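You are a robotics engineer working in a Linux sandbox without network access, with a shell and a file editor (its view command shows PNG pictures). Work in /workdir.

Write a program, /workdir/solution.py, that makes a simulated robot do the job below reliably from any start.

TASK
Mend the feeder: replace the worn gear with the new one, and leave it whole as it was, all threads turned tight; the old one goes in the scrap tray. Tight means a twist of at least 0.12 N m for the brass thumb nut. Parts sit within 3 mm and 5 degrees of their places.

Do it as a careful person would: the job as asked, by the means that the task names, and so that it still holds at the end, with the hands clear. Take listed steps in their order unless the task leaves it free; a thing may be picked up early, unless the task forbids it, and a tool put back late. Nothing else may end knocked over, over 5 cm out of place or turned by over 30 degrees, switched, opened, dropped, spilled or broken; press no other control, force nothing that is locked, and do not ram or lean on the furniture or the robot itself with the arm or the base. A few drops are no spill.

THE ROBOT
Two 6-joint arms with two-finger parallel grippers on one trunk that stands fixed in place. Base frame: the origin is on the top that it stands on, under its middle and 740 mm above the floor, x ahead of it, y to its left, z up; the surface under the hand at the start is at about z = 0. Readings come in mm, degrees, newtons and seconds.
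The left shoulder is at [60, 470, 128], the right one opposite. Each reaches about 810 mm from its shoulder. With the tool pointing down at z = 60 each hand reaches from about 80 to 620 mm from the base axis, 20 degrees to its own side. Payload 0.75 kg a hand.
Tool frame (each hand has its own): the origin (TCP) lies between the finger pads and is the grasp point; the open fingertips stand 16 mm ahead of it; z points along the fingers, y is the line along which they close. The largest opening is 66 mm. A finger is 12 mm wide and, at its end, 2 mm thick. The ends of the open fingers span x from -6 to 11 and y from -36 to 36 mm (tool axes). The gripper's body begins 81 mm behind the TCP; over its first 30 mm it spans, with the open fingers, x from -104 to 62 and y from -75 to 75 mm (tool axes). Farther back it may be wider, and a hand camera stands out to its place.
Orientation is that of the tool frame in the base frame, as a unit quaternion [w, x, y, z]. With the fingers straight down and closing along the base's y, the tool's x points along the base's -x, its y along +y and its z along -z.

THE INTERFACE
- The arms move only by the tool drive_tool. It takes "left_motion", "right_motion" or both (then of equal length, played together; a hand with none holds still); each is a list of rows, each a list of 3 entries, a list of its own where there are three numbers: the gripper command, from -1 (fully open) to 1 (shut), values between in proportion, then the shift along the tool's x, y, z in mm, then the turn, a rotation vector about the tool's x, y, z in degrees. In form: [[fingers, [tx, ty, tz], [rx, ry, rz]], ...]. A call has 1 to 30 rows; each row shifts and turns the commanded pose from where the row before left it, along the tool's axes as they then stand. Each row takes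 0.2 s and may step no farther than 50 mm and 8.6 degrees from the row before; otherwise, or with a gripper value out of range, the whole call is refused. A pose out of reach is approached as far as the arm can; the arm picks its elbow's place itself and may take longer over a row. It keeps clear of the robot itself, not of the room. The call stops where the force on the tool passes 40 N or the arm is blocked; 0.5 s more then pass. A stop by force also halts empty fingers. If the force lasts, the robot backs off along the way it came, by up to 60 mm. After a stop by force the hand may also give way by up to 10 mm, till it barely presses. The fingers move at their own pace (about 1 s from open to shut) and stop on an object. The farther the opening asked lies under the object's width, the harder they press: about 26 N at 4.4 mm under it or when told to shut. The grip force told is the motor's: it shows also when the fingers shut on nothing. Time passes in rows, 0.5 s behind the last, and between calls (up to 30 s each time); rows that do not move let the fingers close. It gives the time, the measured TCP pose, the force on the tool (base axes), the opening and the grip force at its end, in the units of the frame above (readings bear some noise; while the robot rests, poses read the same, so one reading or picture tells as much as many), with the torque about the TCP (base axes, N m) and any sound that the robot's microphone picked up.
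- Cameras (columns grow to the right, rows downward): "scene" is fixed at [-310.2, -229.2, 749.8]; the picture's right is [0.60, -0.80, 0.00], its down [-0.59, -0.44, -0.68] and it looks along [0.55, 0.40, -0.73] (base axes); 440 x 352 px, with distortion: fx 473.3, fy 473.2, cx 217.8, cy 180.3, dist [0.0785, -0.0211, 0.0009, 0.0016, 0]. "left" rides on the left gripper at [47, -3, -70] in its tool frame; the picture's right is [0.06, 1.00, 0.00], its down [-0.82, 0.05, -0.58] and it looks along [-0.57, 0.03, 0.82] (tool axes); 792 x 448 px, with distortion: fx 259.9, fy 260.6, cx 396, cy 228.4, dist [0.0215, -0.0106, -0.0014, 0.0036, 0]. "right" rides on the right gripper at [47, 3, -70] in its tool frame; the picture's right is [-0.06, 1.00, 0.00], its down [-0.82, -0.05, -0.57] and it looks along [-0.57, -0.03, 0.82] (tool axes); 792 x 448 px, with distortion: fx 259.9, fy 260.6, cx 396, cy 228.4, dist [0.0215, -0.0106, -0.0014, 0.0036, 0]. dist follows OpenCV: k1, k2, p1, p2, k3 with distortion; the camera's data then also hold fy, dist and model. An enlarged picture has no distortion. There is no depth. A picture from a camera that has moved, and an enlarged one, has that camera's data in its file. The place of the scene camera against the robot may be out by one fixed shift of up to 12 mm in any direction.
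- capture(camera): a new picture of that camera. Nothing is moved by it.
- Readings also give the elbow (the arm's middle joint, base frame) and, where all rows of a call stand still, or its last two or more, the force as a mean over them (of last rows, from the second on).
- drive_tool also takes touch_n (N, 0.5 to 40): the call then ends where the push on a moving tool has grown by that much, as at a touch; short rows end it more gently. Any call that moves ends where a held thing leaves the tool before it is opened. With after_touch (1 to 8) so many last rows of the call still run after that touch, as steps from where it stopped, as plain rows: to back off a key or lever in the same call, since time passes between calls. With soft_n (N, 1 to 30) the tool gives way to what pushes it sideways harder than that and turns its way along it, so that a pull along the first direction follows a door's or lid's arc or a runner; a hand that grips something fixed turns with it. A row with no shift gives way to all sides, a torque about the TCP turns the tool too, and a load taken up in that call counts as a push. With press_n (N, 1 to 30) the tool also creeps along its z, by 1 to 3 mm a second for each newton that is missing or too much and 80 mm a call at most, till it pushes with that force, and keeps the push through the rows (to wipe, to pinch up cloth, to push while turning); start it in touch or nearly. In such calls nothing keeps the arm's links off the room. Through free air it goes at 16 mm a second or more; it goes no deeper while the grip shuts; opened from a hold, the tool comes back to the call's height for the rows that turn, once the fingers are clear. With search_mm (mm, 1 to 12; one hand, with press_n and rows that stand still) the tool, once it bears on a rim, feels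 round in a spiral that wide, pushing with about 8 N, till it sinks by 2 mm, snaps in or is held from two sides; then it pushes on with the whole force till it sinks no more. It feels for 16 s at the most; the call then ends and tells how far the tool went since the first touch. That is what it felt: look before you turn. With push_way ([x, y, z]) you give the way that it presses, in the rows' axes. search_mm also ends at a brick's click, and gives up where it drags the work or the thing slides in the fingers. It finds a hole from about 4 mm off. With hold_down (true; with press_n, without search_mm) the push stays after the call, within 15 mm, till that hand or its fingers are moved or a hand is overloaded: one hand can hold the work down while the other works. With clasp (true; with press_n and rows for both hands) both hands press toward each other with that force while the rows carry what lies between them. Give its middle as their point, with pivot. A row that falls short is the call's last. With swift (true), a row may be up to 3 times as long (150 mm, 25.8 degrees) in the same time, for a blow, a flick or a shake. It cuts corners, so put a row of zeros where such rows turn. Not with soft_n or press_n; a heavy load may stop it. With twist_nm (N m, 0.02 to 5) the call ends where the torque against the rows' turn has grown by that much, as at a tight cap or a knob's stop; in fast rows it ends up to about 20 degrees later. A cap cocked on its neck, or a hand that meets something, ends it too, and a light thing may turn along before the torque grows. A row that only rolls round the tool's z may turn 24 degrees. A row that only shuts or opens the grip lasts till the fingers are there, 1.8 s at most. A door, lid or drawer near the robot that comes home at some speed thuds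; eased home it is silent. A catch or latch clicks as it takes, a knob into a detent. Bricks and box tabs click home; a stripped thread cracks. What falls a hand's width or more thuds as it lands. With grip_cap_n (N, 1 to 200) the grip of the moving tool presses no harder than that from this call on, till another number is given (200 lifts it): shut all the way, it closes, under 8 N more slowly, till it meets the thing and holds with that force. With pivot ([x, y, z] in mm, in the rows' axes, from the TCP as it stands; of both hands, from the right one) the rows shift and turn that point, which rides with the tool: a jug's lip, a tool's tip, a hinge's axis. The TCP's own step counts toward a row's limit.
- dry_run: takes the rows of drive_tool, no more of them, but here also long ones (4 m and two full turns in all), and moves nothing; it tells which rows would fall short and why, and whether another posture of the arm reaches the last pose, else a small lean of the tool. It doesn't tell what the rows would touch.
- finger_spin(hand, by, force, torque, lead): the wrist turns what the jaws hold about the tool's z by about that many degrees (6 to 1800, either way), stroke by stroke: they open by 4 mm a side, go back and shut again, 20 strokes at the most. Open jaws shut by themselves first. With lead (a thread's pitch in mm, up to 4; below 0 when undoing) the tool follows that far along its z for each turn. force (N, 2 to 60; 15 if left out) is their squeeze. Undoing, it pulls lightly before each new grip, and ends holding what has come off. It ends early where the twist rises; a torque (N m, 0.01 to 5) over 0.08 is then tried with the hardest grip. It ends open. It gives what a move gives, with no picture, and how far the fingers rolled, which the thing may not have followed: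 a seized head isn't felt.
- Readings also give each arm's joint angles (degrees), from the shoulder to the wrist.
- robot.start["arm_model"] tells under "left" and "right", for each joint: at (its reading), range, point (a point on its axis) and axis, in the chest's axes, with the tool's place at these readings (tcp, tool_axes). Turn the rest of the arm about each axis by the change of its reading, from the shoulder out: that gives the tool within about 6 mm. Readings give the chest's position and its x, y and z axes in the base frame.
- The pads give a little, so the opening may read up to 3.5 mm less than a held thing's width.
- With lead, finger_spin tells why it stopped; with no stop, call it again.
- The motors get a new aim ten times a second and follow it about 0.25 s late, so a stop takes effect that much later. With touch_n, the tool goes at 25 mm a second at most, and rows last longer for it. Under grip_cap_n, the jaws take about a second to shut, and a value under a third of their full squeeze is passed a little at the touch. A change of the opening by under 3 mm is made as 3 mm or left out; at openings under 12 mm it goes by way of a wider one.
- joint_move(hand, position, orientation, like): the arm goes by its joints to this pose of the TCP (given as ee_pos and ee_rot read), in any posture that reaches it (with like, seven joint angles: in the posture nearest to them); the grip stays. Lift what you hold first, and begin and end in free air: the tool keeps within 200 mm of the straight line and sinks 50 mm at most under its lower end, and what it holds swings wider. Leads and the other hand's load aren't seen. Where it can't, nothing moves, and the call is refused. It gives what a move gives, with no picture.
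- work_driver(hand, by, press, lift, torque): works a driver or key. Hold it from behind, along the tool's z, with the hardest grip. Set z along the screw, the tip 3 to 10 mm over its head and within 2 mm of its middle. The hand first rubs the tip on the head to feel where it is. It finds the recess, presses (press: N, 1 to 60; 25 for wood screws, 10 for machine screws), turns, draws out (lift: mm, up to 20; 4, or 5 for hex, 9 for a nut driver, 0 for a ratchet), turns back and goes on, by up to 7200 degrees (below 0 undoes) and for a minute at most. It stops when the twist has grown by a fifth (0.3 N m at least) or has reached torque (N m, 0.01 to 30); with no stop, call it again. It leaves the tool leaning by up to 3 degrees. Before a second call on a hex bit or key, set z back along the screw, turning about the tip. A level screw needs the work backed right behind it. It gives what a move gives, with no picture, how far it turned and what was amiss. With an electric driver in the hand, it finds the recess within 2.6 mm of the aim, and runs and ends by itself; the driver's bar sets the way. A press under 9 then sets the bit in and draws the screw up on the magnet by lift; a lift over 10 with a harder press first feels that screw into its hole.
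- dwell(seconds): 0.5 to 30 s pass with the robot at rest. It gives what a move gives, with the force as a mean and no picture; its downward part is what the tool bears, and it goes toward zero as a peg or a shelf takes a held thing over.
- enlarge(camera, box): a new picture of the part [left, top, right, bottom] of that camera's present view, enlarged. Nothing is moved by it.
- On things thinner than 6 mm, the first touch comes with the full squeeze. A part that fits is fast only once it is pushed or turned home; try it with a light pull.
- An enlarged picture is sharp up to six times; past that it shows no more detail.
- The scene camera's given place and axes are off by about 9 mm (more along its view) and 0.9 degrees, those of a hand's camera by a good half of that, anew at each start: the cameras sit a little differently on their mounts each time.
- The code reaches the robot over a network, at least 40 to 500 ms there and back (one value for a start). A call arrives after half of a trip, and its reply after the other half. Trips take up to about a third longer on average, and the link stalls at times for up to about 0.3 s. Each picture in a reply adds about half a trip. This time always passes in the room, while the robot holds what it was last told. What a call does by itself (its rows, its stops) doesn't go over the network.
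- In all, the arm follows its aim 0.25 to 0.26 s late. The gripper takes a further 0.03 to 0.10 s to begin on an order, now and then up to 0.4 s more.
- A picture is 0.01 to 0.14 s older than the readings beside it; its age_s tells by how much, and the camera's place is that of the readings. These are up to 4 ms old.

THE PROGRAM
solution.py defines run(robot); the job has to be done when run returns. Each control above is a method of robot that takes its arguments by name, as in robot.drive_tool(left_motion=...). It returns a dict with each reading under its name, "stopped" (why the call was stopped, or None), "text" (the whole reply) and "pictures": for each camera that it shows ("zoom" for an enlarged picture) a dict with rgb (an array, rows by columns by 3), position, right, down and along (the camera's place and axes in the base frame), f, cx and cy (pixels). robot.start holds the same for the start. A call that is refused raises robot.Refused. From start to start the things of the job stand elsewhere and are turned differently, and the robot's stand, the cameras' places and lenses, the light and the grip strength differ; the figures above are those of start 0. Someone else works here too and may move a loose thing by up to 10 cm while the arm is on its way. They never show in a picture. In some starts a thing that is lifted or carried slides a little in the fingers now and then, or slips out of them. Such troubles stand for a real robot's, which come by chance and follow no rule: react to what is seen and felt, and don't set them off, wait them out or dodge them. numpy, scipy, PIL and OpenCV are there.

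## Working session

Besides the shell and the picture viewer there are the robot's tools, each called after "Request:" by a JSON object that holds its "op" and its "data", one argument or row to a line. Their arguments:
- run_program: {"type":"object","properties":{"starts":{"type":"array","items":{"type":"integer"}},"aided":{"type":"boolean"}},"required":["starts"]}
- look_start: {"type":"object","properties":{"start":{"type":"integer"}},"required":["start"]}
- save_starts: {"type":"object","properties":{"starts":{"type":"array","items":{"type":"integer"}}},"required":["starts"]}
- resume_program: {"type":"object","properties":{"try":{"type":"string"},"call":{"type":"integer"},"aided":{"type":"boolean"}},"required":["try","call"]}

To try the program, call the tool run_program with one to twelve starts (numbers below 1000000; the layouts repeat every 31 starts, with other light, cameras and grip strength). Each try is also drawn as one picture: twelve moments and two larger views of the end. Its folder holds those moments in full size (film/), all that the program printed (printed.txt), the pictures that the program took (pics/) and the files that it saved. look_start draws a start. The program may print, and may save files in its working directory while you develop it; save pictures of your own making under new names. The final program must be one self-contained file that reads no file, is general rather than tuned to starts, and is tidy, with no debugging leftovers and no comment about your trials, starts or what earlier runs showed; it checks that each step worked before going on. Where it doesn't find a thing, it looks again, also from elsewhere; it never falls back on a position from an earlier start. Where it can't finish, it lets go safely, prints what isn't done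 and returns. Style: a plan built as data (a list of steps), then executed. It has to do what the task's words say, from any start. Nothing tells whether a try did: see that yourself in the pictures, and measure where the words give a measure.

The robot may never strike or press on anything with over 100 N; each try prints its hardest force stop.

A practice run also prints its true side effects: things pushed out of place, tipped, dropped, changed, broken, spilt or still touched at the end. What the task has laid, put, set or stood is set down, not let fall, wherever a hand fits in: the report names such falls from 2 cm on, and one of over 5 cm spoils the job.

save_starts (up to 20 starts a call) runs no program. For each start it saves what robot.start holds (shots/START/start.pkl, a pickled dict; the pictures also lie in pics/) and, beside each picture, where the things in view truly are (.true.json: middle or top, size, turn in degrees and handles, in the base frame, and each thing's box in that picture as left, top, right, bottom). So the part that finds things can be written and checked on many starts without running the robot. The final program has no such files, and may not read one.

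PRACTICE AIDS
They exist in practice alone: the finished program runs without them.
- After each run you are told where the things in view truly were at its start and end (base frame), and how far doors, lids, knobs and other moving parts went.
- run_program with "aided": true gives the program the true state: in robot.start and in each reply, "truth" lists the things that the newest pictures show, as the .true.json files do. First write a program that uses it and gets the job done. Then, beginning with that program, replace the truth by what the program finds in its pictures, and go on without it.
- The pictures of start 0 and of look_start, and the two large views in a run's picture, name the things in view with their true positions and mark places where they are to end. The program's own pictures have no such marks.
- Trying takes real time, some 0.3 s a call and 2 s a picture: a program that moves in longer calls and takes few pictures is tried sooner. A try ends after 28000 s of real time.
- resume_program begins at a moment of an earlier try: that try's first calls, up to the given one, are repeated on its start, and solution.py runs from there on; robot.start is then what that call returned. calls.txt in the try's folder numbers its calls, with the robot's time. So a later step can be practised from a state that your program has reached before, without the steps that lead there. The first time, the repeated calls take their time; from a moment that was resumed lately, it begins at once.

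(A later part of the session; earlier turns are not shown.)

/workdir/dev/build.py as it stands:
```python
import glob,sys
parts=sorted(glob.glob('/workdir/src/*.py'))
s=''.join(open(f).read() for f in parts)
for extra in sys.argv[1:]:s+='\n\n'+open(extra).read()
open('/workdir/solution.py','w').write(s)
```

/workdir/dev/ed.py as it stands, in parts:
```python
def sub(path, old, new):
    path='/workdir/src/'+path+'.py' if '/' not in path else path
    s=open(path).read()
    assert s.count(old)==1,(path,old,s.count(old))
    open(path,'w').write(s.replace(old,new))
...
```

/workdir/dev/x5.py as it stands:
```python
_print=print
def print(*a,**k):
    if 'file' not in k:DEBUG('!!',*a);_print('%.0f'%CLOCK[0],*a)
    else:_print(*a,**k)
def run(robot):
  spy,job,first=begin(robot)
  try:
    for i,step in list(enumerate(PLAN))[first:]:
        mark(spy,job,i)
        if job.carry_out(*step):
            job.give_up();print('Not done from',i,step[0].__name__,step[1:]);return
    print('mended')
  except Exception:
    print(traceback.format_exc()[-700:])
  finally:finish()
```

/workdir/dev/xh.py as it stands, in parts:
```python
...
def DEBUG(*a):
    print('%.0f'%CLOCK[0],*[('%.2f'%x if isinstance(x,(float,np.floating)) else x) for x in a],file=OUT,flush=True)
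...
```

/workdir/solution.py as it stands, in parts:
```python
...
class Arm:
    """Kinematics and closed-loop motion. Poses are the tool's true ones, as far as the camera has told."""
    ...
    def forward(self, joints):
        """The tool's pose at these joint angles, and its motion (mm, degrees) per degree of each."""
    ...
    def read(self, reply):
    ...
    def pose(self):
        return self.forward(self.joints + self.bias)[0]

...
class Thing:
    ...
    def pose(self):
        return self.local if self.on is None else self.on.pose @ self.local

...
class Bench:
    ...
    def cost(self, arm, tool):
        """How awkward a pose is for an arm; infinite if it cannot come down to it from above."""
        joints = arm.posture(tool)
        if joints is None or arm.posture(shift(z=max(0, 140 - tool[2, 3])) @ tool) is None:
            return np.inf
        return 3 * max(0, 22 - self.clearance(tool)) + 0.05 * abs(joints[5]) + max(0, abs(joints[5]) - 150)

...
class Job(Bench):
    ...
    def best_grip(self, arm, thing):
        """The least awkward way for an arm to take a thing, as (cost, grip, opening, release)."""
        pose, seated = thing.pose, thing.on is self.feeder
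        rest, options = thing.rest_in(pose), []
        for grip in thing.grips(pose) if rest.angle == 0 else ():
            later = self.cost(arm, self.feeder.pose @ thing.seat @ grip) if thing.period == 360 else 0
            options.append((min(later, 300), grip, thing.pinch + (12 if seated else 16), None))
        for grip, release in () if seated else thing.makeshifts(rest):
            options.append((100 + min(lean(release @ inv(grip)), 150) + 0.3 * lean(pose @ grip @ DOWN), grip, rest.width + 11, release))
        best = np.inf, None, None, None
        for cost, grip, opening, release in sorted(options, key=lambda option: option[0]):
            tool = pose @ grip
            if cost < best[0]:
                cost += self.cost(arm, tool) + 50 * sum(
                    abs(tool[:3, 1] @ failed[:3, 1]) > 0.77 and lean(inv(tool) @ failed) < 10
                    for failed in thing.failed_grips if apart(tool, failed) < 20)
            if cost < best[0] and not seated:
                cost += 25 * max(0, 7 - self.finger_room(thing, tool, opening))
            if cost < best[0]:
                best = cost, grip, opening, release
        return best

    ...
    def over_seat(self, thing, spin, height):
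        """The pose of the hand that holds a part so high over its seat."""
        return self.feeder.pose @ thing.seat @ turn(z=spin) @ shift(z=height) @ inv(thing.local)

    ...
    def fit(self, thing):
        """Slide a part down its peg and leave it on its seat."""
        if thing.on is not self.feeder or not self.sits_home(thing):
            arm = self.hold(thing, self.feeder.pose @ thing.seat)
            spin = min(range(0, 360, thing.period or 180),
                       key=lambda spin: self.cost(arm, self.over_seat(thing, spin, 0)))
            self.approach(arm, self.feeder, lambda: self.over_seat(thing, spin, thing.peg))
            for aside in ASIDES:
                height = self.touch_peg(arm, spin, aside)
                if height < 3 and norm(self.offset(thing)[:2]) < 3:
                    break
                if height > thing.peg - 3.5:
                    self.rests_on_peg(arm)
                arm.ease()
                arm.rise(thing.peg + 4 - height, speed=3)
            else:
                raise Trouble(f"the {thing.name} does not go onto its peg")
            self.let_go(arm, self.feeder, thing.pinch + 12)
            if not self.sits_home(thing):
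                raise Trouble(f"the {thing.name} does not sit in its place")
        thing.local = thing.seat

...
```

Request:
{"op": "resume_program", "data": {
  "try": "033_start23",
  "call": 474
}}

```text
start 23: the program ran to its end; ended at 1201 s after 248 calls; force stops 0; side effects: none; picture: runs/034_start23/film.png
truly, at the start (base frame, mm): filament feeder middle [211.0, 14.0, 46.0], turned -93.0 degrees; new gear middle [79.0, 273.0, 8.0], turned -111.0 degrees; idler lever middle [202.0, -1.0, 68.0], turned -93.0 degrees; feeder cover middle [211.0, 14.0, 89.0], turned -93.0 degrees; brass thumb nut middle [214.0, 49.0, 93.0], turned -93.0 degrees; brass thumb nut middle [209.0, -21.0, 93.0], turned -93.0 degrees; worn gear middle [211.0, 14.0, 65.0], turned -93.0 degrees; scrap tray top [192.0, -247.0, 4.0], turned -121.0 degrees; feeder leaflet middle [409.0, 65.0, 133.0], turned -97.0 degrees; scrap tray middle [192.0, -247.0, 11.0], turned -121.0 degrees; spares board middle [153.0, 244.0, 8.0], turned -112.0 degrees
truly, at the end (base frame, mm): filament feeder middle [210.0, 16.0, 46.0], turned -89.0 degrees; new gear middle [210.0, 16.0, 65.0], turned -123.0 degrees; idler lever middle [202.0, 1.0, 68.0], turned -89.0 degrees; feeder cover middle [210.0, 16.0, 89.0], turned 91.0 degrees; brass thumb nut middle [210.0, 51.0, 93.0], turned 7.0 degrees; brass thumb nut middle [211.0, -19.0, 93.0], turned 2.0 degrees; worn gear middle [191.0, -251.0, 11.0], turned -31.0 degrees; scrap tray top [192.0, -247.0, 4.0], turned -121.0 degrees; scrap tray middle [192.0, -247.0, 11.0], turned -121.0 degrees; spares board middle [153.0, 244.0, 8.0], turned -112.0 degrees; feeder leaflet middle [409.0, 65.0, 133.0], turned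 -97.0 degrees
783 resume /workdir/runs/033_start23/state.pkl 12 0.0
1201 mended
```

```bash
cd /workdir; grep -v "lower\|pull\|tight " runs/034_start23/debug.txt | cut -c1-200 | head -150
```

```text
783 !! resume /workdir/runs/033_start23/state.pkl 12 0.00
786 == step 12 start_nut ('first nut',) call 1
786   grip cost 364.46 slant 33.00 rest 43 to 26.62 room -0.11
797   first nut 25 0.82 [ 0.38  2.54  2.47  0.96 -0.53 -5.64] at [170.57 -59.     6.86] #0
802   first nut 6 0.75 [-0.09 -0.53 -0.17  0.09 -0.42  5.08] at [170.56 -58.74   6.36] #1
808   take first nut [ 0.13 -0.01  0.39  0.12 -0.43  0.08] 1.00
810   opening 23.20
813   place first nut 13.16 [ 144. -132.] 120.00
820   room 4.00 #2
829   down first nut [ 144.59 -133.41   -0.37] 26.42
837   identify first nut [  0.89   0.44   0.28   0.74 152.53 -23.96 -77.78  99.23] [ 138.57 -134.6     0.24] 0.70 #3
840   first nut 10 0.90 [ 0.27  0.47  0.09 -0.56  0.09  8.37] at [ 138.86 -134.14    0.34] #4
840   grip cost 2.02 slant 0.00 rest 0 to False room 36.32
846   first nut 25 0.88 [ 0.09 -0.22  0.43  0.02 -0.06 -0.12] at [ 138.95 -134.37    0.77] #5
848   first nut 6 0.85 [ 0.23  0.07  0.14  0.46  0.17 -6.51] at [ 139.18 -134.31    0.91] #6
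853   take first nut [ 0.14  0.86  1.01  0.5  -0.18  0.1 ] -1.00
854   opening 23.20
857   in hand first nut 0.85 [-0.27  0.02  0.68  0.18  0.13 -0.  ] #7
863   feeder 25 0.91 [-9.   -5.97  0.23 -0.13  0.41 -2.28] at [196.81  19.81   0.23] #8
867   feeder 0 0.93 [ 0.13  0.08  0.37 -0.13 -0.14 -0.01] at [197.42  16.97   0.37] #9
867   in hand first nut 0.83 [-0.07 -0.03 -0.03 -0.03  0.66  0.  ] #10
871   feeder 0.00 0.90 [ 0.1  -0.09  0.13 -0.24 -0.09 -0.09] at [198.26  17.65   0.14] #11
871   aim (0, 0) [ 0.16 -0.2   0.67  0.05  0.2  -0.07]
877   feeder 0.00 0.90 [ 0.15  0.19 -0.15 -0.07 -0.03  0.13] at [199.8   18.07  -0.14] #12
877   in hand first nut 0.92 [-0.35  0.02  0.14 -0.1   0.32  0.  ] #13
877   landed [ 0.67 -0.03  5.38  0.23  0.2  -0.11] 12.90 
894   feeder 0.00 0.98 [-0.01  0.26 -0.19  0.34  0.23 -0.14] at [200.45  18.25  -0.19] #14
894   in hand first nut 0.85 [ 0.11 -0.01 -1.11 -0.62 -0.41  0.01] #15
903 == step 13 screw_down ('first nut',) call 77
903   feeder 0.00 0.89 [ 0.33 -0.4   0.1  -0.29 -0.25  0.04] at [198.19  16.89   0.1 ] #16
903   first nut 5 0.82 [ 0.39 -0.5  -0.09  0.05 -0.29  5.67] at [197.66 -17.34  90.6 ] #17
903   nut at [ 0.39 -0.5   4.58  0.07 -0.29  0.  ] reckoned 4.67 
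913     settle 7  [ 0.75 -0.17  0.57  0.23 -0.18  0.19]
914   grip [ 0.75 -0.17  0.57  0.23 -0.18  0.19] 23.40
919   stroke 269.29 -0.04 0.10 3.92
924   feeder 0.00 0.91 [ 0.38 -0.02 -0.15  0.12  0.02 -0.41] at [199.71  17.59  -0.14] #18
924   first nut 5 0.82 [ 0.29 -0.32 -0.14  0.15  0.17  6.7 ] at [196.96 -17.7   89.78] #19
924   nut at [ 0.29 -0.32  3.78  0.14  0.18 -0.  ] reckoned 3.92 
928   grip [ 0.6  -0.29  0.65 -0.02  0.17 -0.36] 23.40
932   stroke 269.53 0.01 0.00 3.17
936   feeder 0.00 0.91 [ 0.15  0.54  0.25  0.14 -0.01 -0.22] at [199.68  17.35   0.25] #20
936   first nut 5 0.85 [ 0.24 -0.21  0.14  0.08  0.13  7.01] at [196.75 -17.7   89.31] #21
936   nut at [ 0.24 -0.21  3.31  0.07  0.14 -0.  ] reckoned 3.17 
941   grip [ 0.37  0.18 -0.24 -0.07  0.06 -0.36] 23.40
946   stroke 269.37 -0.04 -0.90 2.42
951   feeder 0.00 0.92 [-0.1  -0.67 -0.28 -0.05  0.02  0.06] at [198.32  17.61  -0.28] #22
951   first nut 5 0.86 [ 0.3  -0.26  0.02 -0.18 -0.42 -6.6 ] at [196.3  -17.74  88.44] #23
951   nut at [ 0.3  -0.26  2.44 -0.21 -0.41 -0.  ] reckoned 2.42 
959   grip [ 0.42  0.01 -0.22 -0.33  0.01  0.09] 23.40
964   stroke 269.19 -0.05 -0.40 1.67
968   feeder 0.00 0.92 [ 0.03  0.06  0.2  -0.07  0.03  0.16] at [198.6   17.45   0.2 ] #24
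968   first nut 5 0.86 [ 0.32 -0.23  0.01 -0.02 -0.22 -5.61] at [196.88 -17.99  87.68] #25
968   nut at [ 0.32 -0.23  1.68 -0.03 -0.22 -0.  ] reckoned 1.67 
973   grip [ 0.07  0.39  0.2  -0.27  0.22 -0.25] 23.40
976   stroke 269.62 -0.01 -0.40 0.93
981   feeder 0.00 0.92 [-0.4   0.    0.04  0.1   0.1  -0.05] at [198.99  17.67   0.04] #26
981   first nut 5 0.86 [ 0.28 -0.14 -0.04 -0.08 -0.14 -5.39] at [196.37 -18.1   86.88] #27
981   nut at [ 0.28 -0.14  0.89 -0.09 -0.14 -0.  ] reckoned 0.93 
986   grip [ 0.04 -0.1   0.4  -0.46  0.25 -0.04] 23.40
998   stroke 269.44 -0.05 -0.30 0.18
1003   feeder 0.00 0.91 [ 0.7   0.37 -0.06 -0.04 -0.09 -0.03] at [198.76  16.41  -0.06] #28
1003   first nut 5 0.82 [ 0.23 -0.22 -0.05  0.07  0.13 -4.49] at [196.83 -18.29  86.13] #29
1003   nut at [ 0.23 -0.22  0.13  0.07  0.12 -0.  ] reckoned 0.18 
1004   grip [ 0.1  -0.5   0.7  -0.59  0.29  0.41] 23.40
1008     TEXT stopped in row 11 (right hand): the torque grew by the amount asked; the commanded pose is now the measured one
1008     STOPPED stopped in row 11 (right hand): the torque grew by the amount asked; the commanded pose is now the measured one [197.1  -18.12 110.69]
1014   stroke 85.11 -0.33 -0.10 0.00
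1016   feeder 0.00 0.97 [-1.2  -0.22 -0.55 -0.    0.41  0.16] at [198.81  18.08  -0.55] #30
1016   first nut 5 0.87 [-0.27 -0.49 -0.04 -0.09 -0.08 -1.61] at [196.33 -19.02  85.92] #31
1016   nut at [-0.27 -0.49 -0.04 -0.09 -0.08 -0.  ] reckoned 0.00 
1019 == step 14 start_nut ('second nut',) call 142
1019   grip cost 0.17 slant 0.00 rest 0 to False room 36.49
1030   second nut 25 0.90 [ 0.3  -1.91  0.89 -0.17  0.15  7.06] at [ 82.09 108.69   0.63] #32
1034   second nut 6 0.91 [-0.29  0.87 -0.39  0.08  0.05  7.08] at [ 82.95 108.99   0.24] #33
1038   take second nut [-0.18  0.51  1.38 -0.35  0.02  0.43] -1.40
1040   opening 23.40
1042   in hand second nut 0.83 [-0.42  0.06 -0.39 -0.02 -0.32  0.  ] #34
1050   feeder 25 0.98 [ 4.38  5.34 -0.27 -0.23 -0.14  2.36] at [203.71  11.06  -0.3 ] #35
1054   feeder 0 0.98 [ 1.12 -0.06  0.82 -0.05  0.02 -0.02] at [205.12  10.6    0.83] #36
1054   in hand second nut 0.87 [-0.   -0.    2.42  0.24  0.24  0.  ] #37
1056   feeder 0.00 0.97 [-0.09 -0.15 -0.03  0.04 -0.    0.04] at [205.36  10.54  -0.04] #38
1056   aim (0, 0) [-0.04 -0.19 -0.56  0.18 -0.06  0.05]
1061   feeder 0.00 0.96 [-0.39 -0.02 -0.27  0.03 -0.06  0.07] at [205.12  10.89  -0.27] #39
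1061   in hand second nut 0.90 [0.03 0.02 0.06 0.28 0.66 0.  ] #40
1061   landed [-0.01  0.11  5.55  0.15 -0.03 -0.11] 9.70 
1078   feeder 0.00 0.95 [-0.16 -0.15  0.32 -0.23  0.11  0.22] at [204.77  11.4    0.33] #41
1078   in hand second nut 0.92 [ 0.03 -0.06 -0.4  -0.37  0.4   0.01] #42
1086 == step 15 screw_down ('second nut',) call 186
1086   feeder 0.00 0.97 [-0.38 -0.41 -0.37  0.23 -0.09 -0.09] at [205.57  11.2   -0.36] #43
1086   second nut 5 0.91 [-0.14 -0.03 -0.36 -0.01  0.12 -4.05] at [204.57  46.83  90.3 ] #44
1086   nut at [-0.14 -0.03  4.31 -0.    0.12  0.  ] reckoned 4.67 
1092   grip [ 0.33 -0.12 -0.06 -0.31 -0.08  0.16] 23.40
1096   stroke 269.87 0.02 -1.60 3.92
1100   feeder 0.00 0.97 [-0.72 -1.26  0.08 -0.08 -0.    1.03] at [203.12  12.4    0.09] #45
1100   second nut 5 0.91 [-0.14  0.02 -0.31  0.07  0.16 -4.15] at [203.15  47.61  89.61] #46
1100   nut at [-0.14  0.02  3.61  0.08  0.16 -0.  ] reckoned 3.92 
1105   grip [ 0.43 -0.12  0.19 -0.08 -0.23 -0.05] 23.40
1109   stroke 269.38 -0.07 -0.60 3.17
1114   feeder 0.00 0.93 [-0.88  1.19  0.2   0.14  0.06  0.72] at [204.69  13.36   0.2 ] #47
1114   second nut 5 0.95 [-0.07  0.03 -0.17  0.11  0.11 -3.17] at [203.16  48.1   89.  ] #48
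1114   nut at [-0.07  0.03  3.    0.11  0.11 -0.  ] reckoned 3.17 
1118   grip [ 0.42  0.37  0.02  0.09  0.08 -0.18] 23.30
1123   stroke 269.82 -0.03 -1.40 2.42
1128   feeder 0.00 0.98 [-0.   -0.26 -0.17 -0.06 -0.03  0.19] at [203.72  13.05  -0.17] #49
1128   second nut 5 0.94 [-0.13 -0.01 -0.29 -0.11  0.14 -2.22] at [203.04  48.27  88.12] #50
1128   nut at [-0.13 -0.01  2.13 -0.11  0.15  0.  ] reckoned 2.42 
1131   grip [ 0.18 -0.06 -1.12  0.18 -0.02 -0.  ] 23.30
1136   stroke 269.06 -0.02 0.50 1.67
1140   feeder 0.00 0.97 [-0.42  0.18  0.05  0.03 -0.01  0.35] at [204.17  13.56   0.06] #51
1140   second nut 5 0.93 [-0.07  0.03 -0.22  0.12  0.09 -2.04] at [202.87  48.71  87.45] #52
1140   nut at [-0.07  0.03  1.45  0.12  0.09 -0.  ] reckoned 1.67 
1143   grip [-0.21  0.4  -0.77  0.25 -0.05 -0.08] 23.30
1149   stroke 268.95 -0.05 0.20 0.92
1153   feeder 0.00 0.97 [-0.21  0.07 -0.2  -0.02 -0.01  0.16] at [204.08  13.87  -0.2 ] #53
1153   second nut 5 0.92 [-0.01  0.   -0.17  0.02  0.05 -0.77] at [202.92  48.93  86.75] #54
1153   nut at [-0.01  0.    0.76  0.02  0.05 -0.  ] reckoned 0.92 
1155   grip [ 0.05 -0.42 -0.3   0.13  0.08  0.02] 23.10
1167   stroke 269.73 0.01 -0.60 0.18
1171   feeder 0.00 0.94 [-1.27  0.78  0.06 -0.02  0.01  1.1 ] at [204.91  15.23   0.06] #55
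1171   second nut 5 0.92 [-0.11 -0.04 -0.28  0.03  0.13 -0.74] at [203.07  50.24  85.9 ] #56
1171   nut at [-0.11 -0.04 -0.1   0.03  0.13 -0.  ] reckoned 0.18 
1174   grip [ 0.55 -0.25  0.25 -0.13  0.13  0.33] 23.10
1177     TEXT stopped in row 10 (left hand): the torque grew by the amount asked; the commanded pose is now the measured one
1177     STOPPED stopped in row 10 (left hand): the torque grew by the amount asked; the commanded pose is now the measured one [203.49  50.04 111.24]
1190   stroke 93.11 -0.30 -0.20 0.00
1194   feeder 0.00 0.98 [-0.6   0.42 -1.49  0.37  0.16  0.32] at [205.43  15.8   -1.49] #57
1194   second nut 5 0.89 [-0.09  0.29  0.2  -0.25  0.02 -0.54] at [201.7   50.07  86.22] #58
1194   nut at [-0.09  0.29  0.2  -0.25  0.02  0.  ] reckoned 0.00 
1196 == step 16 withdraw () call 246
1201 !! mended
```

View /workdir/runs/034_start23/film.png

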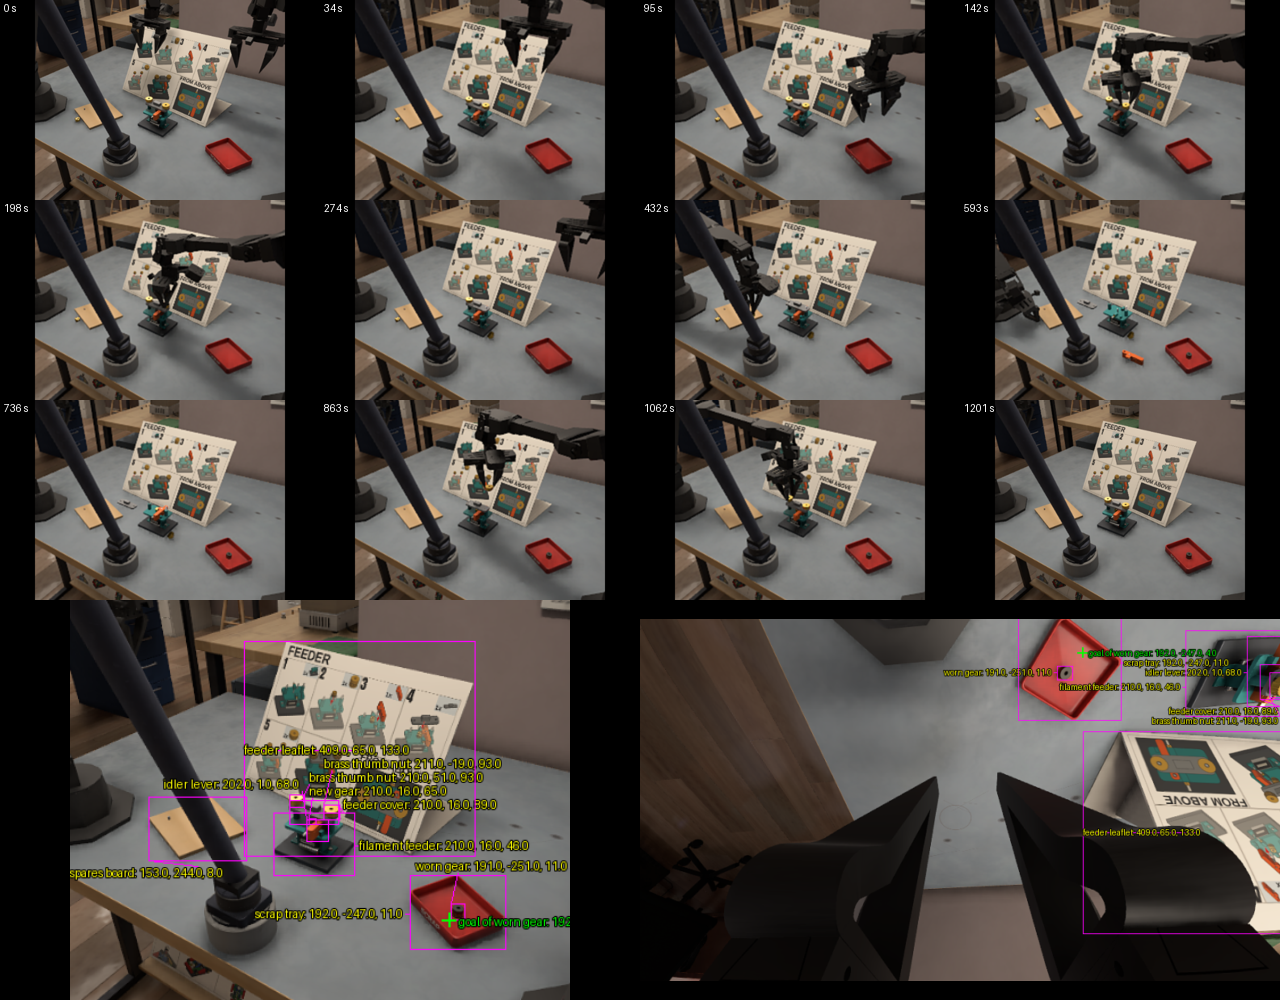

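```bash
cd /workdir; cp -r src tmp/src_ctx7a; grep -H "Trouble" runs/0[23]*/debug.txt | cut -c1-160; cat dev/ed.py dev/summ.py
```

```text
runs/029_start42/debug.txt:426 !! Trouble: there is no free place for the lever.
runs/029_start49/debug.txt:402 !! Trouble: there is no free place for the cover.
runs/029_start49/debug.txt:656 !! Trouble: the lever slipped out of the fingers.
runs/029_start49/debug.txt:700 !! Trouble: the lever is not to be seen.
runs/029_start58/debug.txt:81 !! Trouble: the feeder is not to be seen.
runs/029_start58/debug.txt:166 !! Trouble: the feeder is not to be seen.
runs/029_start58/debug.txt:251 !! Trouble: the feeder is not to be seen.
runs/029_start58/debug.txt:338 !! Trouble: the feeder is not to be seen.
runs/029_start58/debug.txt:426 !! Trouble: the feeder is not to be seen.
runs/029_start60/debug.txt:562 !! Trouble: the cover is not to be seen.
runs/030_start47/debug.txt:778 !! Trouble: the first nut is not to be seen.
runs/030_start50/debug.txt:674 !! Trouble: the lever does not sit in its place.
runs/031_start38/debug.txt:497 !! Trouble: the worn gear is not to be seen.
runs/031_start44/debug.txt:468 !! Trouble: the lever slipped out of the fingers.
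runs/031_start53/debug.txt:152 !! Trouble: the scrap tray cannot be found.
runs/031_start55/debug.txt:776 !! Trouble: the worn gear is not to be seen.
runs/031_start57/debug.txt:289 !! Trouble: the first nut does not sit well in the fingers.
runs/031_start57/debug.txt:290 !! Trouble: the first nut slipped out of the fingers.
runs/031_start57/debug.txt:411 !! Trouble: the first nut cannot be found.
runs/031_start57/debug.txt:529 !! Trouble: the first nut cannot be found.
runs/031_start57/debug.txt:1166 !! Trouble: the lever does not go onto its peg.
runs/031_start57/debug.txt:1259 !! Trouble: the first nut is not to be seen.
runs/031_start57/debug.txt:1390 !! Trouble: the first nut cannot be found.
runs/031_start57/debug.txt:1503 !! Trouble: the first nut cannot be found.
runs/031_start57/debug.txt:1623 !! Trouble: the first nut cannot be found.
runs/031_start57/debug.txt:1734 !! Trouble: the first nut cannot be found.
runs/033_start23/debug.txt:245 !! Trouble: the first nut slipped out of the fingers.
runs/033_start23/debug.txt:801 !! Trouble: the right arm met something on its way.
runs/033_start23/debug.txt:815 !! Trouble: the right arm met something on its way.
runs/033_start23/debug.txt:826 !! Trouble: the right arm met something on its way.
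runs/033_start23/debug.txt:836 !! Trouble: the right arm met something on its way.
runs/033_start23/debug.txt:846 !! Trouble: the right arm met something on its way.
runs/033_start23/debug.txt:856 !! Trouble: the right arm met something on its way.
def sub(path, old, new):
    path='/workdir/src/'+path+'.py' if '/' not in path else path
    s=open(path).read()
    assert s.count(old)==1,(path,old,s.count(old))
    open(path,'w').write(s.replace(old,new))
def between(path,a,b,new):
    path='/workdir/src/'+path+'.py'
    s=open(path).read();i=s.index(a);k=s.index(b,i)
    open(path,'w').write(s[:i]+new+s[k:])
import sys,re,glob,numpy as np
for pat in sys.argv[1:]:
  for f in sorted(glob.glob(f'/workdir/runs/{pat}*/debug.txt')):
    step='';pecks={};tight={};seated={};tr=[];pull={};strokes={};end=''
    for l in open(f):
        w=l.split()
        if '== step' in l:step=w[3]
        elif w[1:2]==['landed']:pecks[step]=pecks.get(step,0)+1
        elif w[1:2]==['tight']:tight[step]=max(tight.get(step,0),-float(w[3]))
        elif w[1:2]==['pulled']:pull[step]=pull.get(step,0)+1
        elif w[1:2]==['!!']:
            if 'mended' in l:end=w[0]
            else:tr.append('%s@%s:%s'%(w[0],step,' '.join(w[3:])[:60]))
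    print(f.split('/')[-2],'end',end,'pecks',list(pecks.values()),'pulls',list(pull.values()),'tight',list(tight.values()))
    for t in tr:print('      ',t)
```

```bash
cd /workdir; for r in 029_start49:656 031_start44:468 031_start57:289 033_start23:245; do d=${r%:*}; t=${r#*:}; echo "== $d"; awk -v t=$t '{s=substr($2,2)+0; if(s>t-14 && s<t+3) print}' runs/$d/trace.txt | sed 's/ q\[[^]]*\]//; s/ T\[[^]]*\]//' | cut -c1-170; grep -B3 -A3 "slipped" runs/$d/debug.txt | cut -c1-200; done
```

```text
== 029_start49
403 t642.5 l n12 g0.18 [213.6, -95.1, 15.9, -0.0, -2.8, -3.0] p[25.6, 245.8, 86.6] F[0.3, -0.9, 3.7] w27.1/0 
405 t644.5 l n3 g0.18 [-0.1, -2.5, 34.2, 0.5, 0.5, 0.5] p[24.7, 244.8, 52.2] F[0.3, -1.9, 3.9] w27.1/0 
407 t646.3 l n2 g0.18 [1.5, -0.2, 7.1, 0.4, 0.1, 0.1] p[24.6, 245.7, 45.2] F[-1.0, -0.4, 4.2] w27.1/0 
408 t647.5 l n2 g0.18 [-2.7, -2.8, -3.0, 0.1, -0.5, -0.0] p[24.6, 245.8, 44.9] F[0.9, 4.7, -1.0] w27.1/0 
409 t648.8 l n2 g0.18 [-0.8, -1.5, -1.4, -0.1, -0.2, 0.0] p[23.0, 244.8, 46.0] F[1.0, 3.5, -2.3] w27.1/0 
410 t650.6 l n5 g0.18 [3.0, 1.8, 20.8, -0.3, 1.0, 0.2] p[22.4, 243.9, 29.2] F[-1.3, 0.1, 4.7] w27.1/0 
411 t651.9 l n2 g0.18 [0.6, 2.4, -0.0, -0.6, 0.2, 0.3] p[23.7, 244.7, 28.3] F[-0.9, 0.1, 0.8] w27.1/0 
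412 t653.3 l n1 g1.00 [0.0, 0.0, 0.0, 0.0, 0.0, 0.0] p[23.9, 245.2, 28.0] F[-1.4, -3.4, 2.8] w11.2/33 
413 t654.9 l n4 g1.00 [-4.4, -2.6, -16.6, 0.7, -1.0, -0.1] p[24.0, 244.8, 38.9] F[-0.8, -0.7, -7.3] w11.2/33 
414 t656.1 l n3 g1.00 [-1.1, 0.5, -20.5, -0.0, -0.2, -0.2] p[24.3, 244.4, 40.2] F[0.4, -2.2, 2.3] w0.0/26 stopped in row 1 (left hand): the held thing left the tool; the 
415 t657.3 l n1 g0.76 [0.0, 0.0, 0.0, 0.0, 0.0, 0.0] p[24.0, 244.5, 40.2] F[0.2, -0.1, 2.8] w7.9/0 
652   take lever [-0.47 -0.34  0.42 -0.12  0.16  0.28] 0.80
656     TEXT stopped in row 1 (left hand): the held thing left the tool; the commanded pose is now the measured one
656     STOPPED stopped in row 1 (left hand): the held thing left the tool; the commanded pose is now the measured one [ 15.89 240.53  41.44]
656 !! Trouble: the lever slipped out of the fingers.
664   overview #110
667   overview #111
670   overview #112
== 031_start44
327 t455.0 r n14 g0.30 [-239.4, -131.7, -108.5, -1.6, -0.0, 11.0] p[152.8, -45.8, 142.4] F[0.0, 2.5, 4.1] w22.8/0 
329 t457.4 r n4 g0.30 [0.6, -6.8, 41.0, 0.6, 0.4, 0.8] p[155.6, -49.4, 101.2] F[-0.3, 1.4, 4.2] w22.8/0 
331 t458.7 r n2 g0.30 [-0.9, -0.9, -0.1, -0.2, -0.3, 0.6] p[157.1, -49.5, 99.5] F[-0.4, -0.9, 3.2] w22.8/0 
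332 t460.3 r n5 g0.30 [-0.2, -0.6, 23.8, -0.1, 0.2, -0.1] p[157.7, -49.3, 79.6] F[-0.1, 3.2, 11.8] w22.8/0 
333 t461.3 r n2 g0.30 [-2.9, 1.3, -6.7, -0.1, -0.2, -0.2] p[157.3, -49.1, 79.6] F[-2.0, -5.3, 0.3] w22.8/0 
334 t462.3 r n2 g0.30 [1.7, -0.2, -6.2, 0.2, -0.7, -0.1] p[157.3, -49.5, 80.0] F[0.6, 1.3, -2.8] w22.8/0 
335 t463.3 r n2 g0.30 [0.2, 0.1, -0.8, 0.1, -0.4, -0.1] p[157.4, -49.4, 80.1] F[1.5, 8.6, -1.2] w22.8/0 
336 t464.3 r n2 g0.30 [-0.0, 0.4, -1.9, 0.1, -0.4, 0.0] p[158.2, -49.0, 81.4] F[2.2, 12.1, -0.8] w22.8/0 
337 t465.3 r n2 g0.30 [0.9, 2.1, 0.0, -0.4, 0.3, 0.2] p[157.5, -48.9, 81.8] F[2.6, 9.9, -2.0] w22.8/0 
338 t466.3 r n1 g1.00 [0.0, 0.0, 0.0, 0.0, 0.0, 0.0] p[157.1, -48.9, 81.9] F[3.0, 9.8, 0.6] w11.2/33 
339 t468.5 r n10 g1.00 [-2.9, 1.4, -31.7, -0.0, -0.8, -0.2] p[157.2, -48.5, 98.0] F[1.1, 3.3, 0.7] w0.0/26 stopped in row 7 (right hand): the held thing left the tool; th
340 t469.3 l n1 g-1.00 [0.0, 0.0, 0.0, 0.0, 0.0, 0.0] p[201.0, 403.8, 299.8] F[-0.1, 0.3, 0.5] w65.9/0 
341 t470.7 r n1 g0.76 [0.0, 0.0, 0.0, 0.0, 0.0, 0.0] p[157.2, -48.5, 97.9] F[0.6, 4.0, 1.5] w8.0/0 
465   take lever [-0.36 -0.17  0.39  0.27 -0.14  0.25] -2.00
468     TEXT stopped in row 7 (right hand): the held thing left the tool; the commanded pose is now the measured one
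468     STOPPED stopped in row 7 (right hand): the held thing left the tool; the commanded pose is now the measured one [163.41 -40.35 102.92]
468 !! Trouble: the lever slipped out of the fingers.
474   feeder 25 0.90 [-0.67  0.41 -0.06  0.08  0.06  0.17] at [139.17 -54.78  -0.06] #94
474   lever 12 0.97 [-0.4   0.23  0.49  0.1  -0.18 -0.81] at [162.62 -40.59  58.49] #95
478   feeder 25 0.98 [ 0.3  -0.11 -0.19  0.09 -0.08  0.01] at [139.72 -55.51  -0.19] #96
== 031_start57
160 t276.6 l n1 g1.00 [0.0, 0.0, 0.0, 0.0, 0.0, 0.0] p[121.6, 67.8, 110.5] F[-0.6, 2.0, 2.7] w23.1/33 
161 t278.9 l n8 g1.00 [0.0, 0.0, 0.0, 0.0, 0.0, -190.0] p[122.5, 68.9, 111.0] F[-0.5, 5.1, 5.5] w23.1/33 
162 t279.7 l n1 g1.00 [0.4, -0.1, -6.5, 0.5, 0.8, 0.0] p[122.4, 69.0, 111.0] F[0.7, -3.9, -0.7] w23.1/33 
163 t280.6 l n1 g1.00 [0.1, -0.0, -1.5, 0.1, 0.2, 0.0] p[122.4, 69.0, 111.1] F[0.7, -7.8, 0.7] w23.1/33 
164 t281.5 l n1 g1.00 [0.1, -0.0, -1.5, 0.1, 0.2, 0.0] p[122.4, 69.0, 111.2] F[1.2, -7.1, -1.6] w23.1/33 
165 t282.4 l n1 g1.00 [0.1, -0.0, -1.5, 0.1, 0.2, 0.0] p[122.1, 69.1, 112.3] F[1.0, -6.2, -3.7] w23.1/33 
166 t283.2 l n1 g1.00 [0.1, -0.0, -1.5, 0.1, 0.2, 0.0] p[122.1, 69.2, 112.7] F[0.3, -2.9, -5.1] w23.1/34 
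167 t284.1 l n1 g1.00 [0.1, -0.0, -1.5, 0.1, 0.2, 0.0] p[122.3, 67.9, 116.1] F[0.7, -7.0, -2.1] w23.1/33 
170 t286.2 l n2 g1.00 [0.6, -0.5, 6.3, -0.3, -0.5, 0.1] p[122.6, 67.2, 116.5] F[-1.3, 3.7, -0.1] w23.1/33 
171 t287.3 l n2 g1.00 [1.5, -0.6, -12.7, 0.3, 0.5, 0.0] p[122.5, 66.7, 119.9] F[-0.2, -1.2, -6.5] w23.1/33 
172 t288.6 l n3 g1.00 [0.8, 0.0, -20.0, -0.0, 0.0, 0.1] p[122.3, 67.5, 140.0] F[-0.4, -0.7, -6.1] w24.4/0 
174 t290.4 l n7 g1.00 [0.9, 0.1, -26.0, 0.0, 0.1, 0.1] p[122.1, 67.7, 141.7] F[-0.7, 1.5, -1.5] w0.0/23 stopped in row 1 (left hand): the held thing left the tool; the co
175 t291.5 l n1 g0.76 [0.0, 0.0, 0.0, 0.0, 0.0, 0.0] p[122.2, 67.7, 141.7] F[-0.5, 0.9, 0.8] w8.1/0 
289 !! Trouble: the first nut does not sit well in the fingers.
290     TEXT stopped in row 1 (left hand): the held thing left the tool; the commanded pose is now the measured one
290     STOPPED stopped in row 1 (left hand): the held thing left the tool; the commanded pose is now the measured one [123.64  69.92 143.91]
290 !! Trouble: the first nut slipped out of the fingers.
299   feeder 25 0.94 [-2.98  0.82  0.41  0.04  0.93 -0.03] at [138.35  35.81   0.43] #55
299   first nut 12 0.15 [-1.46 -1.8   0.87 -0.05  0.01 -0.23] at [124.36  71.68  86.81] #56
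304   overview #57
== 033_start23
119 t231.3 r n1 g1.00 [0.1, 0.0, -1.5, 0.1, 0.2, 0.0] p[208.6, -17.3, 112.4] F[2.5, 10.5, -2.4] w23.2/33 
120 t232.3 r n1 g1.00 [0.1, 0.0, -1.5, 0.1, 0.2, 0.0] p[208.7, -17.5, 113.7] F[2.4, 8.5, -3.2] w23.2/33 
121 t233.4 r n1 g1.00 [0.1, 0.0, -1.7, 0.1, 0.2, 0.0] p[208.4, -17.4, 116.2] F[3.0, 11.7, -2.3] w23.2/33 
124 t236.4 r n2 g1.00 [0.8, 0.2, 5.5, -0.4, -0.6, 0.1] p[208.1, -17.8, 116.9] F[-1.3, -4.4, -3.1] w23.2/33 
125 t237.6 r n2 g1.00 [1.7, -0.0, -16.0, 0.4, 0.8, 0.1] p[208.5, -17.6, 123.2] F[0.1, 0.6, -6.3] w23.2/33 
126 t239.0 r n3 g1.00 [1.1, 0.6, -20.7, -0.0, 0.0, 0.1] p[208.4, -16.9, 143.9] F[0.6, 1.3, -6.7] w23.2/33 
129 t245.2 r n27 g1.00 [-25.7, 104.2, 61.1, -0.6, 0.4, 132.6] p[181.9, -58.8, 165.1] F[-0.1, -2.4, -1.7] w0.0/24 stopped in row 8 (right hand): the held thing left the to
130 t246.2 l n1 g-1.00 [0.0, 0.0, 0.0, 0.0, 0.0, 0.0] p[209.5, 396.0, 299.9] F[0.0, -0.3, 0.2] w66.0/0 
131 t247.9 r n1 g0.76 [0.0, 0.0, 0.0, 0.0, 0.0, 0.0] p[181.6, -58.8, 165.6] F[0.5, -1.4, -1.8] w8.0/0 
241   place first nut 6.34 [ 84. -84.] 90.00
245     TEXT heard: thud | stopped in row 8 (right hand): the held thing left the tool; the commanded pose is now the measured one
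245     STOPPED stopped in row 8 (right hand): the held thing left the tool; the commanded pose is now the measured one [169.87 -59.25 167.86]
245 !! Trouble: the first nut slipped out of the fingers.
257   overview #33
260   overview #34
263   overview #35
```

```bash
cd /workdir; python3 dev/summ.py 029 030 031 033 | cut -c1-170; awk '/== step 10/,/== step 11/' runs/031_start57/debug.txt | grep -v "feeder\|in hand" | cut -c1-130 | head -150
```

```text
029_start37 end 1059 pecks [2, 1, 2, 1, 1] pulls [1, 1, 1, 1] tight [0.26, 0.32]
029_start42 end 972 pecks [1, 1, 1, 1, 1] pulls [1, 1, 1, 1] tight [0.25, 0.29]
       426@7:there is no free place for the lever.
029_start49 end 1178 pecks [3, 1, 1, 1, 1] pulls [1, 1, 1, 1] tight [0.29, 0.29]
       402@6:there is no free place for the cover.
       656@10:the lever slipped out of the fingers.
       700@10:the lever is not to be seen.
029_start58 end  pecks [] pulls [] tight []
       81@1:the feeder is not to be seen.
       166@1:the feeder is not to be seen.
       251@1:the feeder is not to be seen.
       338@1:the feeder is not to be seen.
       426@1:the feeder is not to be seen.
       433@1:done from 1 survey ()
029_start60 end 994 pecks [1, 1, 1, 1, 1] pulls [1, 1, 1, 1] tight [0.28, 0.29]
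       562@11:the cover is not to be seen.
029_start61 end 960 pecks [1, 1, 1, 1, 1] pulls [1, 1, 1, 1] tight [0.3, 0.28]
030_start40 end 1336 pecks [2, 1, 1, 1, 1] pulls [1, 1, 1, 1] tight [0.29, 0.27]
030_start43 end  pecks [] pulls [1] tight []
030_start46 end 1545 pecks [1, 1, 3, 1, 1] pulls [1, 1, 1, 1] tight [0.32, 0.27]
030_start47 end 1217 pecks [1, 4, 1, 1, 1] pulls [1, 1, 1, 1] tight [0.29, 0.32]
       778@12:the first nut is not to be seen.
030_start48 end 1300 pecks [1, 1, 3, 1, 1] pulls [1, 1, 1, 1] tight [0.28, 0.34]
030_start50 end 1142 pecks [1, 6, 1, 1, 1] pulls [1, 1, 1, 1] tight [0.29, 0.3]
       674@10:the lever does not sit in its place.
030_start51 end 1272 pecks [1, 1, 1, 1, 1] pulls [1, 1, 1, 1] tight [0.33, 0.31]
031_start38 end 1038 pecks [1, 1, 1, 1, 1] pulls [1, 1, 1, 1] tight [0.24, 0.27]
       497@8:the worn gear is not to be seen.
031_start41 end 852 pecks [1, 1, 1, 1, 1] pulls [1, 1, 1, 1] tight [0.3, 0.3]
031_start44 end 1103 pecks [1, 1, 1, 1, 1] pulls [1, 1, 1, 1] tight [0.28, 0.29]
       468@7:the lever slipped out of the fingers.
031_start45 end 1150 pecks [1, 3, 1, 1, 1] pulls [1, 1, 1, 1] tight [0.31, 0.29]
031_start52 end 960 pecks [1, 1, 1, 1, 1] pulls [1, 1, 1, 1] tight [0.28, 0.22]
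031_start53 end 1375 pecks [1, 1, 1, 1, 1] pulls [1, 1, 1, 1] tight [0.29, 0.31]
       152@1:the scrap tray cannot be found.
031_start55 end 1473 pecks [1, 1, 2, 1, 1] pulls [1, 1, 1, 1] tight [0.23, 0.25]
       776@8:the worn gear is not to be seen.
031_start56 end 1031 pecks [1, 1, 1, 1, 1] pulls [1, 1, 1, 1] tight [0.27, 0.33]
031_start57 end  pecks [2, 11, 1] pulls [1, 1] tight []
       289@2:the first nut does not sit well in the fingers.
       290@2:the first nut slipped out of the fingers.
       411@2:the first nut cannot be found.
       529@2:the first nut cannot be found.
       1166@10:the lever does not go onto its peg.
       1259@12:the first nut is not to be seen.
       1390@12:the first nut cannot be found.
       1503@12:the first nut cannot be found.
       1623@12:the first nut cannot be found.
       1734@12:the first nut cannot be found.
       1742@12:done from 12 start_nut ('first nut',)
031_start89 end 1044 pecks [3, 1, 1, 1, 1] pulls [1, 1, 1, 1] tight [0.29, 0.29]
033_start23 end  pecks [1, 1, 1] pulls [1, 1] tight []
       245@3:the first nut slipped out of the fingers.
       801@12:the right arm met something on its way.
       815@12:the right arm met something on its way.
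       826@12:the right arm met something on its way.
       836@12:the right arm met something on its way.
       846@12:the right arm met something on its way.
       856@12:the right arm met something on its way.
       866@12:done from 12 start_nut ('first nut',)
918 == step 10 fit ('lever',) call 567
926   lever 25 1.00 [-2.15 -0.05  0.9   0.19  0.12  0.06] at [166.16 261.42   0.58] #179
928   lever 6 0.95 [ 0.64 -0.32 -0.3  -0.23  0.08  0.13] at [166.76 261.82   0.28] #180
933   take lever [-0.17 -0.44  0.51 -0.37 -0.03 -0.3 ] -5.30
953     settle 6  [-1.3   1.14 -1.   -0.25  0.   -0.04]
953   aim (0, 0) [-1.24  1.11 -0.69 -0.36  0.05 -0.04]
957   aim (0, 0) [ 0.21 -0.15 -0.07 -0.16  0.04 -0.15]
958     lower [115.7   52.72 108.93] 0.80
959     lower [115.7   52.91 109.02] 3.10
960     lower [114.9   52.99 106.33] 0.50
961     lower [114.8   53.77 105.84] 2.80
962     lower [114.8   53.67 105.84] 6.40
962   landed [ 2.13  0.52 18.89 -0.11 -0.8  -0.08] 6.40 
962   felt -0.53 [ 2.15  0.86 19.3  -0.11 -0.8  -0.08]
972     settle 6  [-0.92 -0.05 -1.13  0.46  0.12 -0.08]
972   aim (0, 0) [-0.95 -0.25 -1.12  0.5   0.17 -0.09]
974   aim (0, 0) [-0.06 -0.21 -1.19  0.47  0.18  0.04]
975     lower [115.53  52.37 109.53] 2.70
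976     lower [115.44  52.48 109.13] 0.90
977     lower [115.05  52.48 107.93] 2.60
978     lower [115.14  52.68 106.84] 2.10
979     lower [115.05  53.06 105.75] 4.40
980     lower [115.05  52.95 105.74] 7.00
980   landed [ 1.44  1.49 19.36  0.12 -0.25 -0.19] 7.00 
980   felt -0.45 [ 1.43  1.44 19.3   0.12 -0.25 -0.19]
990     settle 6  [ 0.06 -2.71  0.61 -0.05  0.04 -0.17]
990   aim (0, 0) [ 0.02 -2.59  0.53  0.06 -0.06 -0.15]
997   aim (0, 0) [ 0.25 -0.04 -0.87  0.01 -0.07 -0.05]
998     lower [116.68  51.34 109.39] 3.70
999     lower [116.39  51.52 107.89] 2.50
1000     lower [116.59  51.51 106.  ] 3.00
1001     lower [116.69  51.42 105.91] 4.10
1002     lower [116.79  51.01 105.93] 7.90
1002   landed [-0.89  1.46 19.29  3.75 -0.83  0.1 ] 7.90 
1002   felt -0.46 [-0.89  1.47 19.3   3.75 -0.83  0.1 ]
1013     settle 6  [ 0.18 -0.43 -0.67 -0.2  -0.1  -0.37]
1013   aim (0.8, 0) [-0.2  -0.19 -0.88 -0.09 -0.39 -0.34]
1014     lower [114.1   50.56 110.47] 0.60
1015     lower [114.    50.78 110.26] 3.70
1016     lower [114.09  50.76 108.19] 1.50
1017     lower [114.09  50.86 107.89] 3.60
1017     lower [113.8   51.05 106.87] 3.60
1018     lower [113.9   51.05 106.08] 4.60
1019     lower [113.9   51.05 106.08] 7.90
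1019   landed [-0.55  1.61 19.47  0.26 -0.29 -0.3 ] 7.90 
1019   felt -0.23 [-0.57  1.45 19.3   0.26 -0.29 -0.3 ]
1030     settle 6  [ 0.23  0.92  0.13  0.76 -0.06  0.07]
1030   aim (-0.8, 0) [ 0.23  0.82  0.08  0.76 -0.08 -0.02]
1037     settle 6  [ 0.79  0.28  0.08  0.32 -0.18  0.28]
1037   aim (-0.8, 0) [ 0.73  0.12  0.08  0.37 -0.24  0.26]
1043   aim (-0.8, 0) [ 0.31  0.3   0.81  0.16 -0.01  0.08]
1044     lower [115.19  51.15 107.48] -1.60
1045     lower [115.    51.03 106.09] -0.90
1046     lower [115.09  51.32 105.5 ] 1.60
1047     lower [114.99  51.32 105.5 ] 2.70
1048     lower [114.88  51.32 105.21] 6.30
1048   landed [-0.81  0.12 18.41 -0.01 -0.47 -0.1 ] 6.30 
1048   felt -1.46 [-0.73  0.96 19.3  -0.01 -0.47 -0.1 ]
1059     settle 6  [-1.16  1.63 -0.25  0.93  0.47  0.15]
1059   aim (0, 0) [-1.28  1.5  -0.17  0.91  0.47  0.11]
1066     settle 6  [-1.3  -0.31 -0.18 -0.17  0.27 -0.26]
1066   aim (0, 0) [-1.19 -0.19 -0.17 -0.18  0.37 -0.19]
1070   aim (0, 0) [-0.02  0.14 -0.14 -0.14 -0.04 -0.14]
1072     lower [115.67  52.55 106.22] 0.30
1072     lower [115.67  52.45 106.02] 2.30
1073     lower [115.67  52.35 106.01] 6.50
1073   landed [-0.1  -0.26 20.05  0.27 -0.55 -0.  ] 6.50 
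1073   felt -0.43 [-0.17 -0.95 19.3   0.27 -0.55 -0.  ]
1084   aim (0, 0.7) [-0.   -0.27 -0.36  0.42  0.07  0.13]
1086     lower [113.92  53.7  109.35] 0.50
1086     lower [113.82  54.28 109.27] -0.90
1087     lower [113.72  54.39 108.38] 0.50
1088     lower [114.01  54.28 106.89] 1.20
1089     lower [114.42  54.47 105.9 ] 3.70
1090     lower [114.52  54.49 105.8 ] 7.20
1090   landed [ 1.78 -0.35 19.43  2.43 -0.18 -0.13] 7.20 
1090   felt -0.25 [ 1.77 -0.47 19.3   2.43 -0.18 -0.13]
1101     settle 6  [-0.99  0.26  0.8   0.09  0.33 -0.26]
1101   aim (0, -0.7) [-1.08  0.07  0.69  0.1   0.35 -0.24]
1108     settle 6  [ 1.56  0.49 -0.44 -0.23 -0.25  0.11]
1108   aim (0, -0.7) [ 1.43  0.81 -0.45 -0.25 -0.14  0.09]
1115     settle 6  [-1.58  2.37 -1.55  0.08 -0.1  -0.16]
1115   aim (0, -0.7) [-1.54  2.19 -1.4   0.23 -0.51 -0.14]
1116     lower [114.35  48.45 107.89] 3.80
1117     lower [113.68  48.94 106.28] 2.50
1118     lower [113.68  48.94 106.28] 5.40
1119     lower [113.67  48.84 106.28] 7.80
1120     lower [113.67  48.84 106.28] 10.10
1120   landed [-3.1   0.04 19.32 -0.13 -0.25  0.03] 10.10 
1120   felt -0.23 [-3.1   0.03 19.3  -0.13 -0.25  0.03]
1128   aim (1.5, 0) [-0.45 -0.33 -1.2  -0.22 -0.29  0.07]
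1130     lower [112.21  51.03 109.77] 2.80
1131     lower [112.21  51.13 109.57] 3.30
1132     lower [111.93  51.61 108.96] 3.80
1132     lower [112.02  52.   106.28] 1.90
1133     lower [112.02  52.   106.28] 8.90
1133   landed [ 0.87  0.64 19.38 -0.05 -0.6  -0.01] 8.90 
1133   felt -0.11 [ 0.87  0.55 19.3  -0.05 -0.6  -0.01]
1144     settle 6  [1.8  0.61 0.14 0.56 0.17 0.17]
1144   aim (-1.5, 0) [1.85 0.81 0.03 0.58 0.1  0.13]
1151     settle 6  [ 0.14 -1.35 -0.38  0.23  0.1  -0.31]
1151   aim (-1.5, 0) [ 0.18 -1.38 -0.2   0.33 -0.04 -0.25]
1156   aim (-1.5, 0) [-0.32  0.14 -0.51  0.16  0.02 -0.31]
1157     lower [114.55  54.49 108.56] 0.50
1158     lower [114.56  54.37 108.46] 3.90
1159     lower [114.65  54.45 107.46] 1.20
1160     lower [114.55  54.45 106.18] 1.40
1161     lower [114.55  54.35 106.18] 5.60
1162     lower [114.85  53.86 106.38] 4.80
1163     lower [114.94  53.66 106.39] 11.90
1163   landed [ 1.21 -2.57 19.13 -0.16 -1.07  0.37] 11.90 
1163   felt -0.35 [ 1.23 -2.4  19.3  -0.16 -1.07  0.37]
1166 !! Trouble: the lever does not go onto its peg.
1183     settle 6  [-0.49  0.04 -0.24 -0.24  0.15 -0.07]
1183   aim (0, 0) [-0.33  0.06 -0.13 -0.32  0.27 -0.03]
1185     lower [112.87  51.93 109.04] 3.80
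1186     lower [112.87  52.32 105.95] 1.90
1186     lower [112.47  51.59 102.96] 2.30
1187     lower [112.87  51.58 101.48] 4.20
1188     lower [112.97  51.47  99.08] 5.00
1189     lower [112.78  51.44  96.48] 5.10
1190     lower [112.78  51.42  92.48] 3.90
1191     lower [112.89  51.4   88.07] 4.00
1192     lower [113.    51.67  87.26] 8.00
1193     lower [112.91  51.66  87.27] 12.80
1193   landed [ 0.07 -0.27 -0.11 -1.15 -1.09 -0.22] 12.80 
1198   lever 5 0.92 [ 0.29  0.2  -0.22  1.07  0.37 -0.1 ] at [111.03  50.53  57.78] #242
1198   seated [ 0.27 -0.06 -0.24 -0.12 -0.7  -0.34]
1200 == step 11 fit ('cover',) call 867
```

```bash
cd /workdir; PYTHONPATH=dev python3 - <<'E'
from ed import *
sub('g_job',"@ grip) if thing.period == 360 else 0","@ grip) if thing.period else 0")
sub('g_job',"key=lambda spin: self.cost(arm, self.over_seat(thing, spin, 0)))","key=lambda spin: self.cost(arm, self.over_seat(thing, spin, 0)) + 0.2 * spin * bool(thing.period))")
E
cat > dev/xd.py <<'E'
# dev only: let things fall on purpose to practise the recovery
DROP=dict(p=0.4,rng=None,rows=None,done=set())
_note=Job.note_held
def note_held(self,arm,thing,goal,grip,release=None):
    _note(self,arm,thing,goal,grip,release)
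    if DROP['rng'] is None:DROP['rng']=np.random.default_rng(int(abs(arm.zero).sum()*1000+CLOCK[0]*10))
    DROP['z']=arm.pose[2,3];key=(thing.name,max(STATE['steps'])>8)
    DROP['rows']=None
    if key not in DROP['done'] and DROP['rng'].random()<DROP['p']:
        DROP['rows']=int(DROP['rng'].integers(0,16))
    DROP['key']=key
Job.note_held=note_held
_drive=Arm.drive
def drive(self,aims,**o):
    if self.held and DROP['rows'] is not None:
        for k,aim in enumerate(aims):
            if self.forward(aim-self.aim+self.joints+self.bias)[0][2,3]>DROP['z']+14:DROP['rows']-=1
            if DROP['rows']<0:
                DROP['rows']=None;DROP['done'].add(DROP['key'])
                _drive(self,aims[:k+1],**o)
                DEBUG('!! DROP',self.held.name,'at',self.held.pose[:3,3])
                self.asked=self.opening+5;_drive(self,[self.aim]);self.asked=0
                return _drive(self,[self.aim])
    return _drive(self,aims,**o)
Arm.drive=drive
E
python3 dev/build.py dev/xh.py dev/xd.py dev/x5.py; python3 -c "import ast;ast.parse(open('solution.py').read())"
```

```text
(no output)
```

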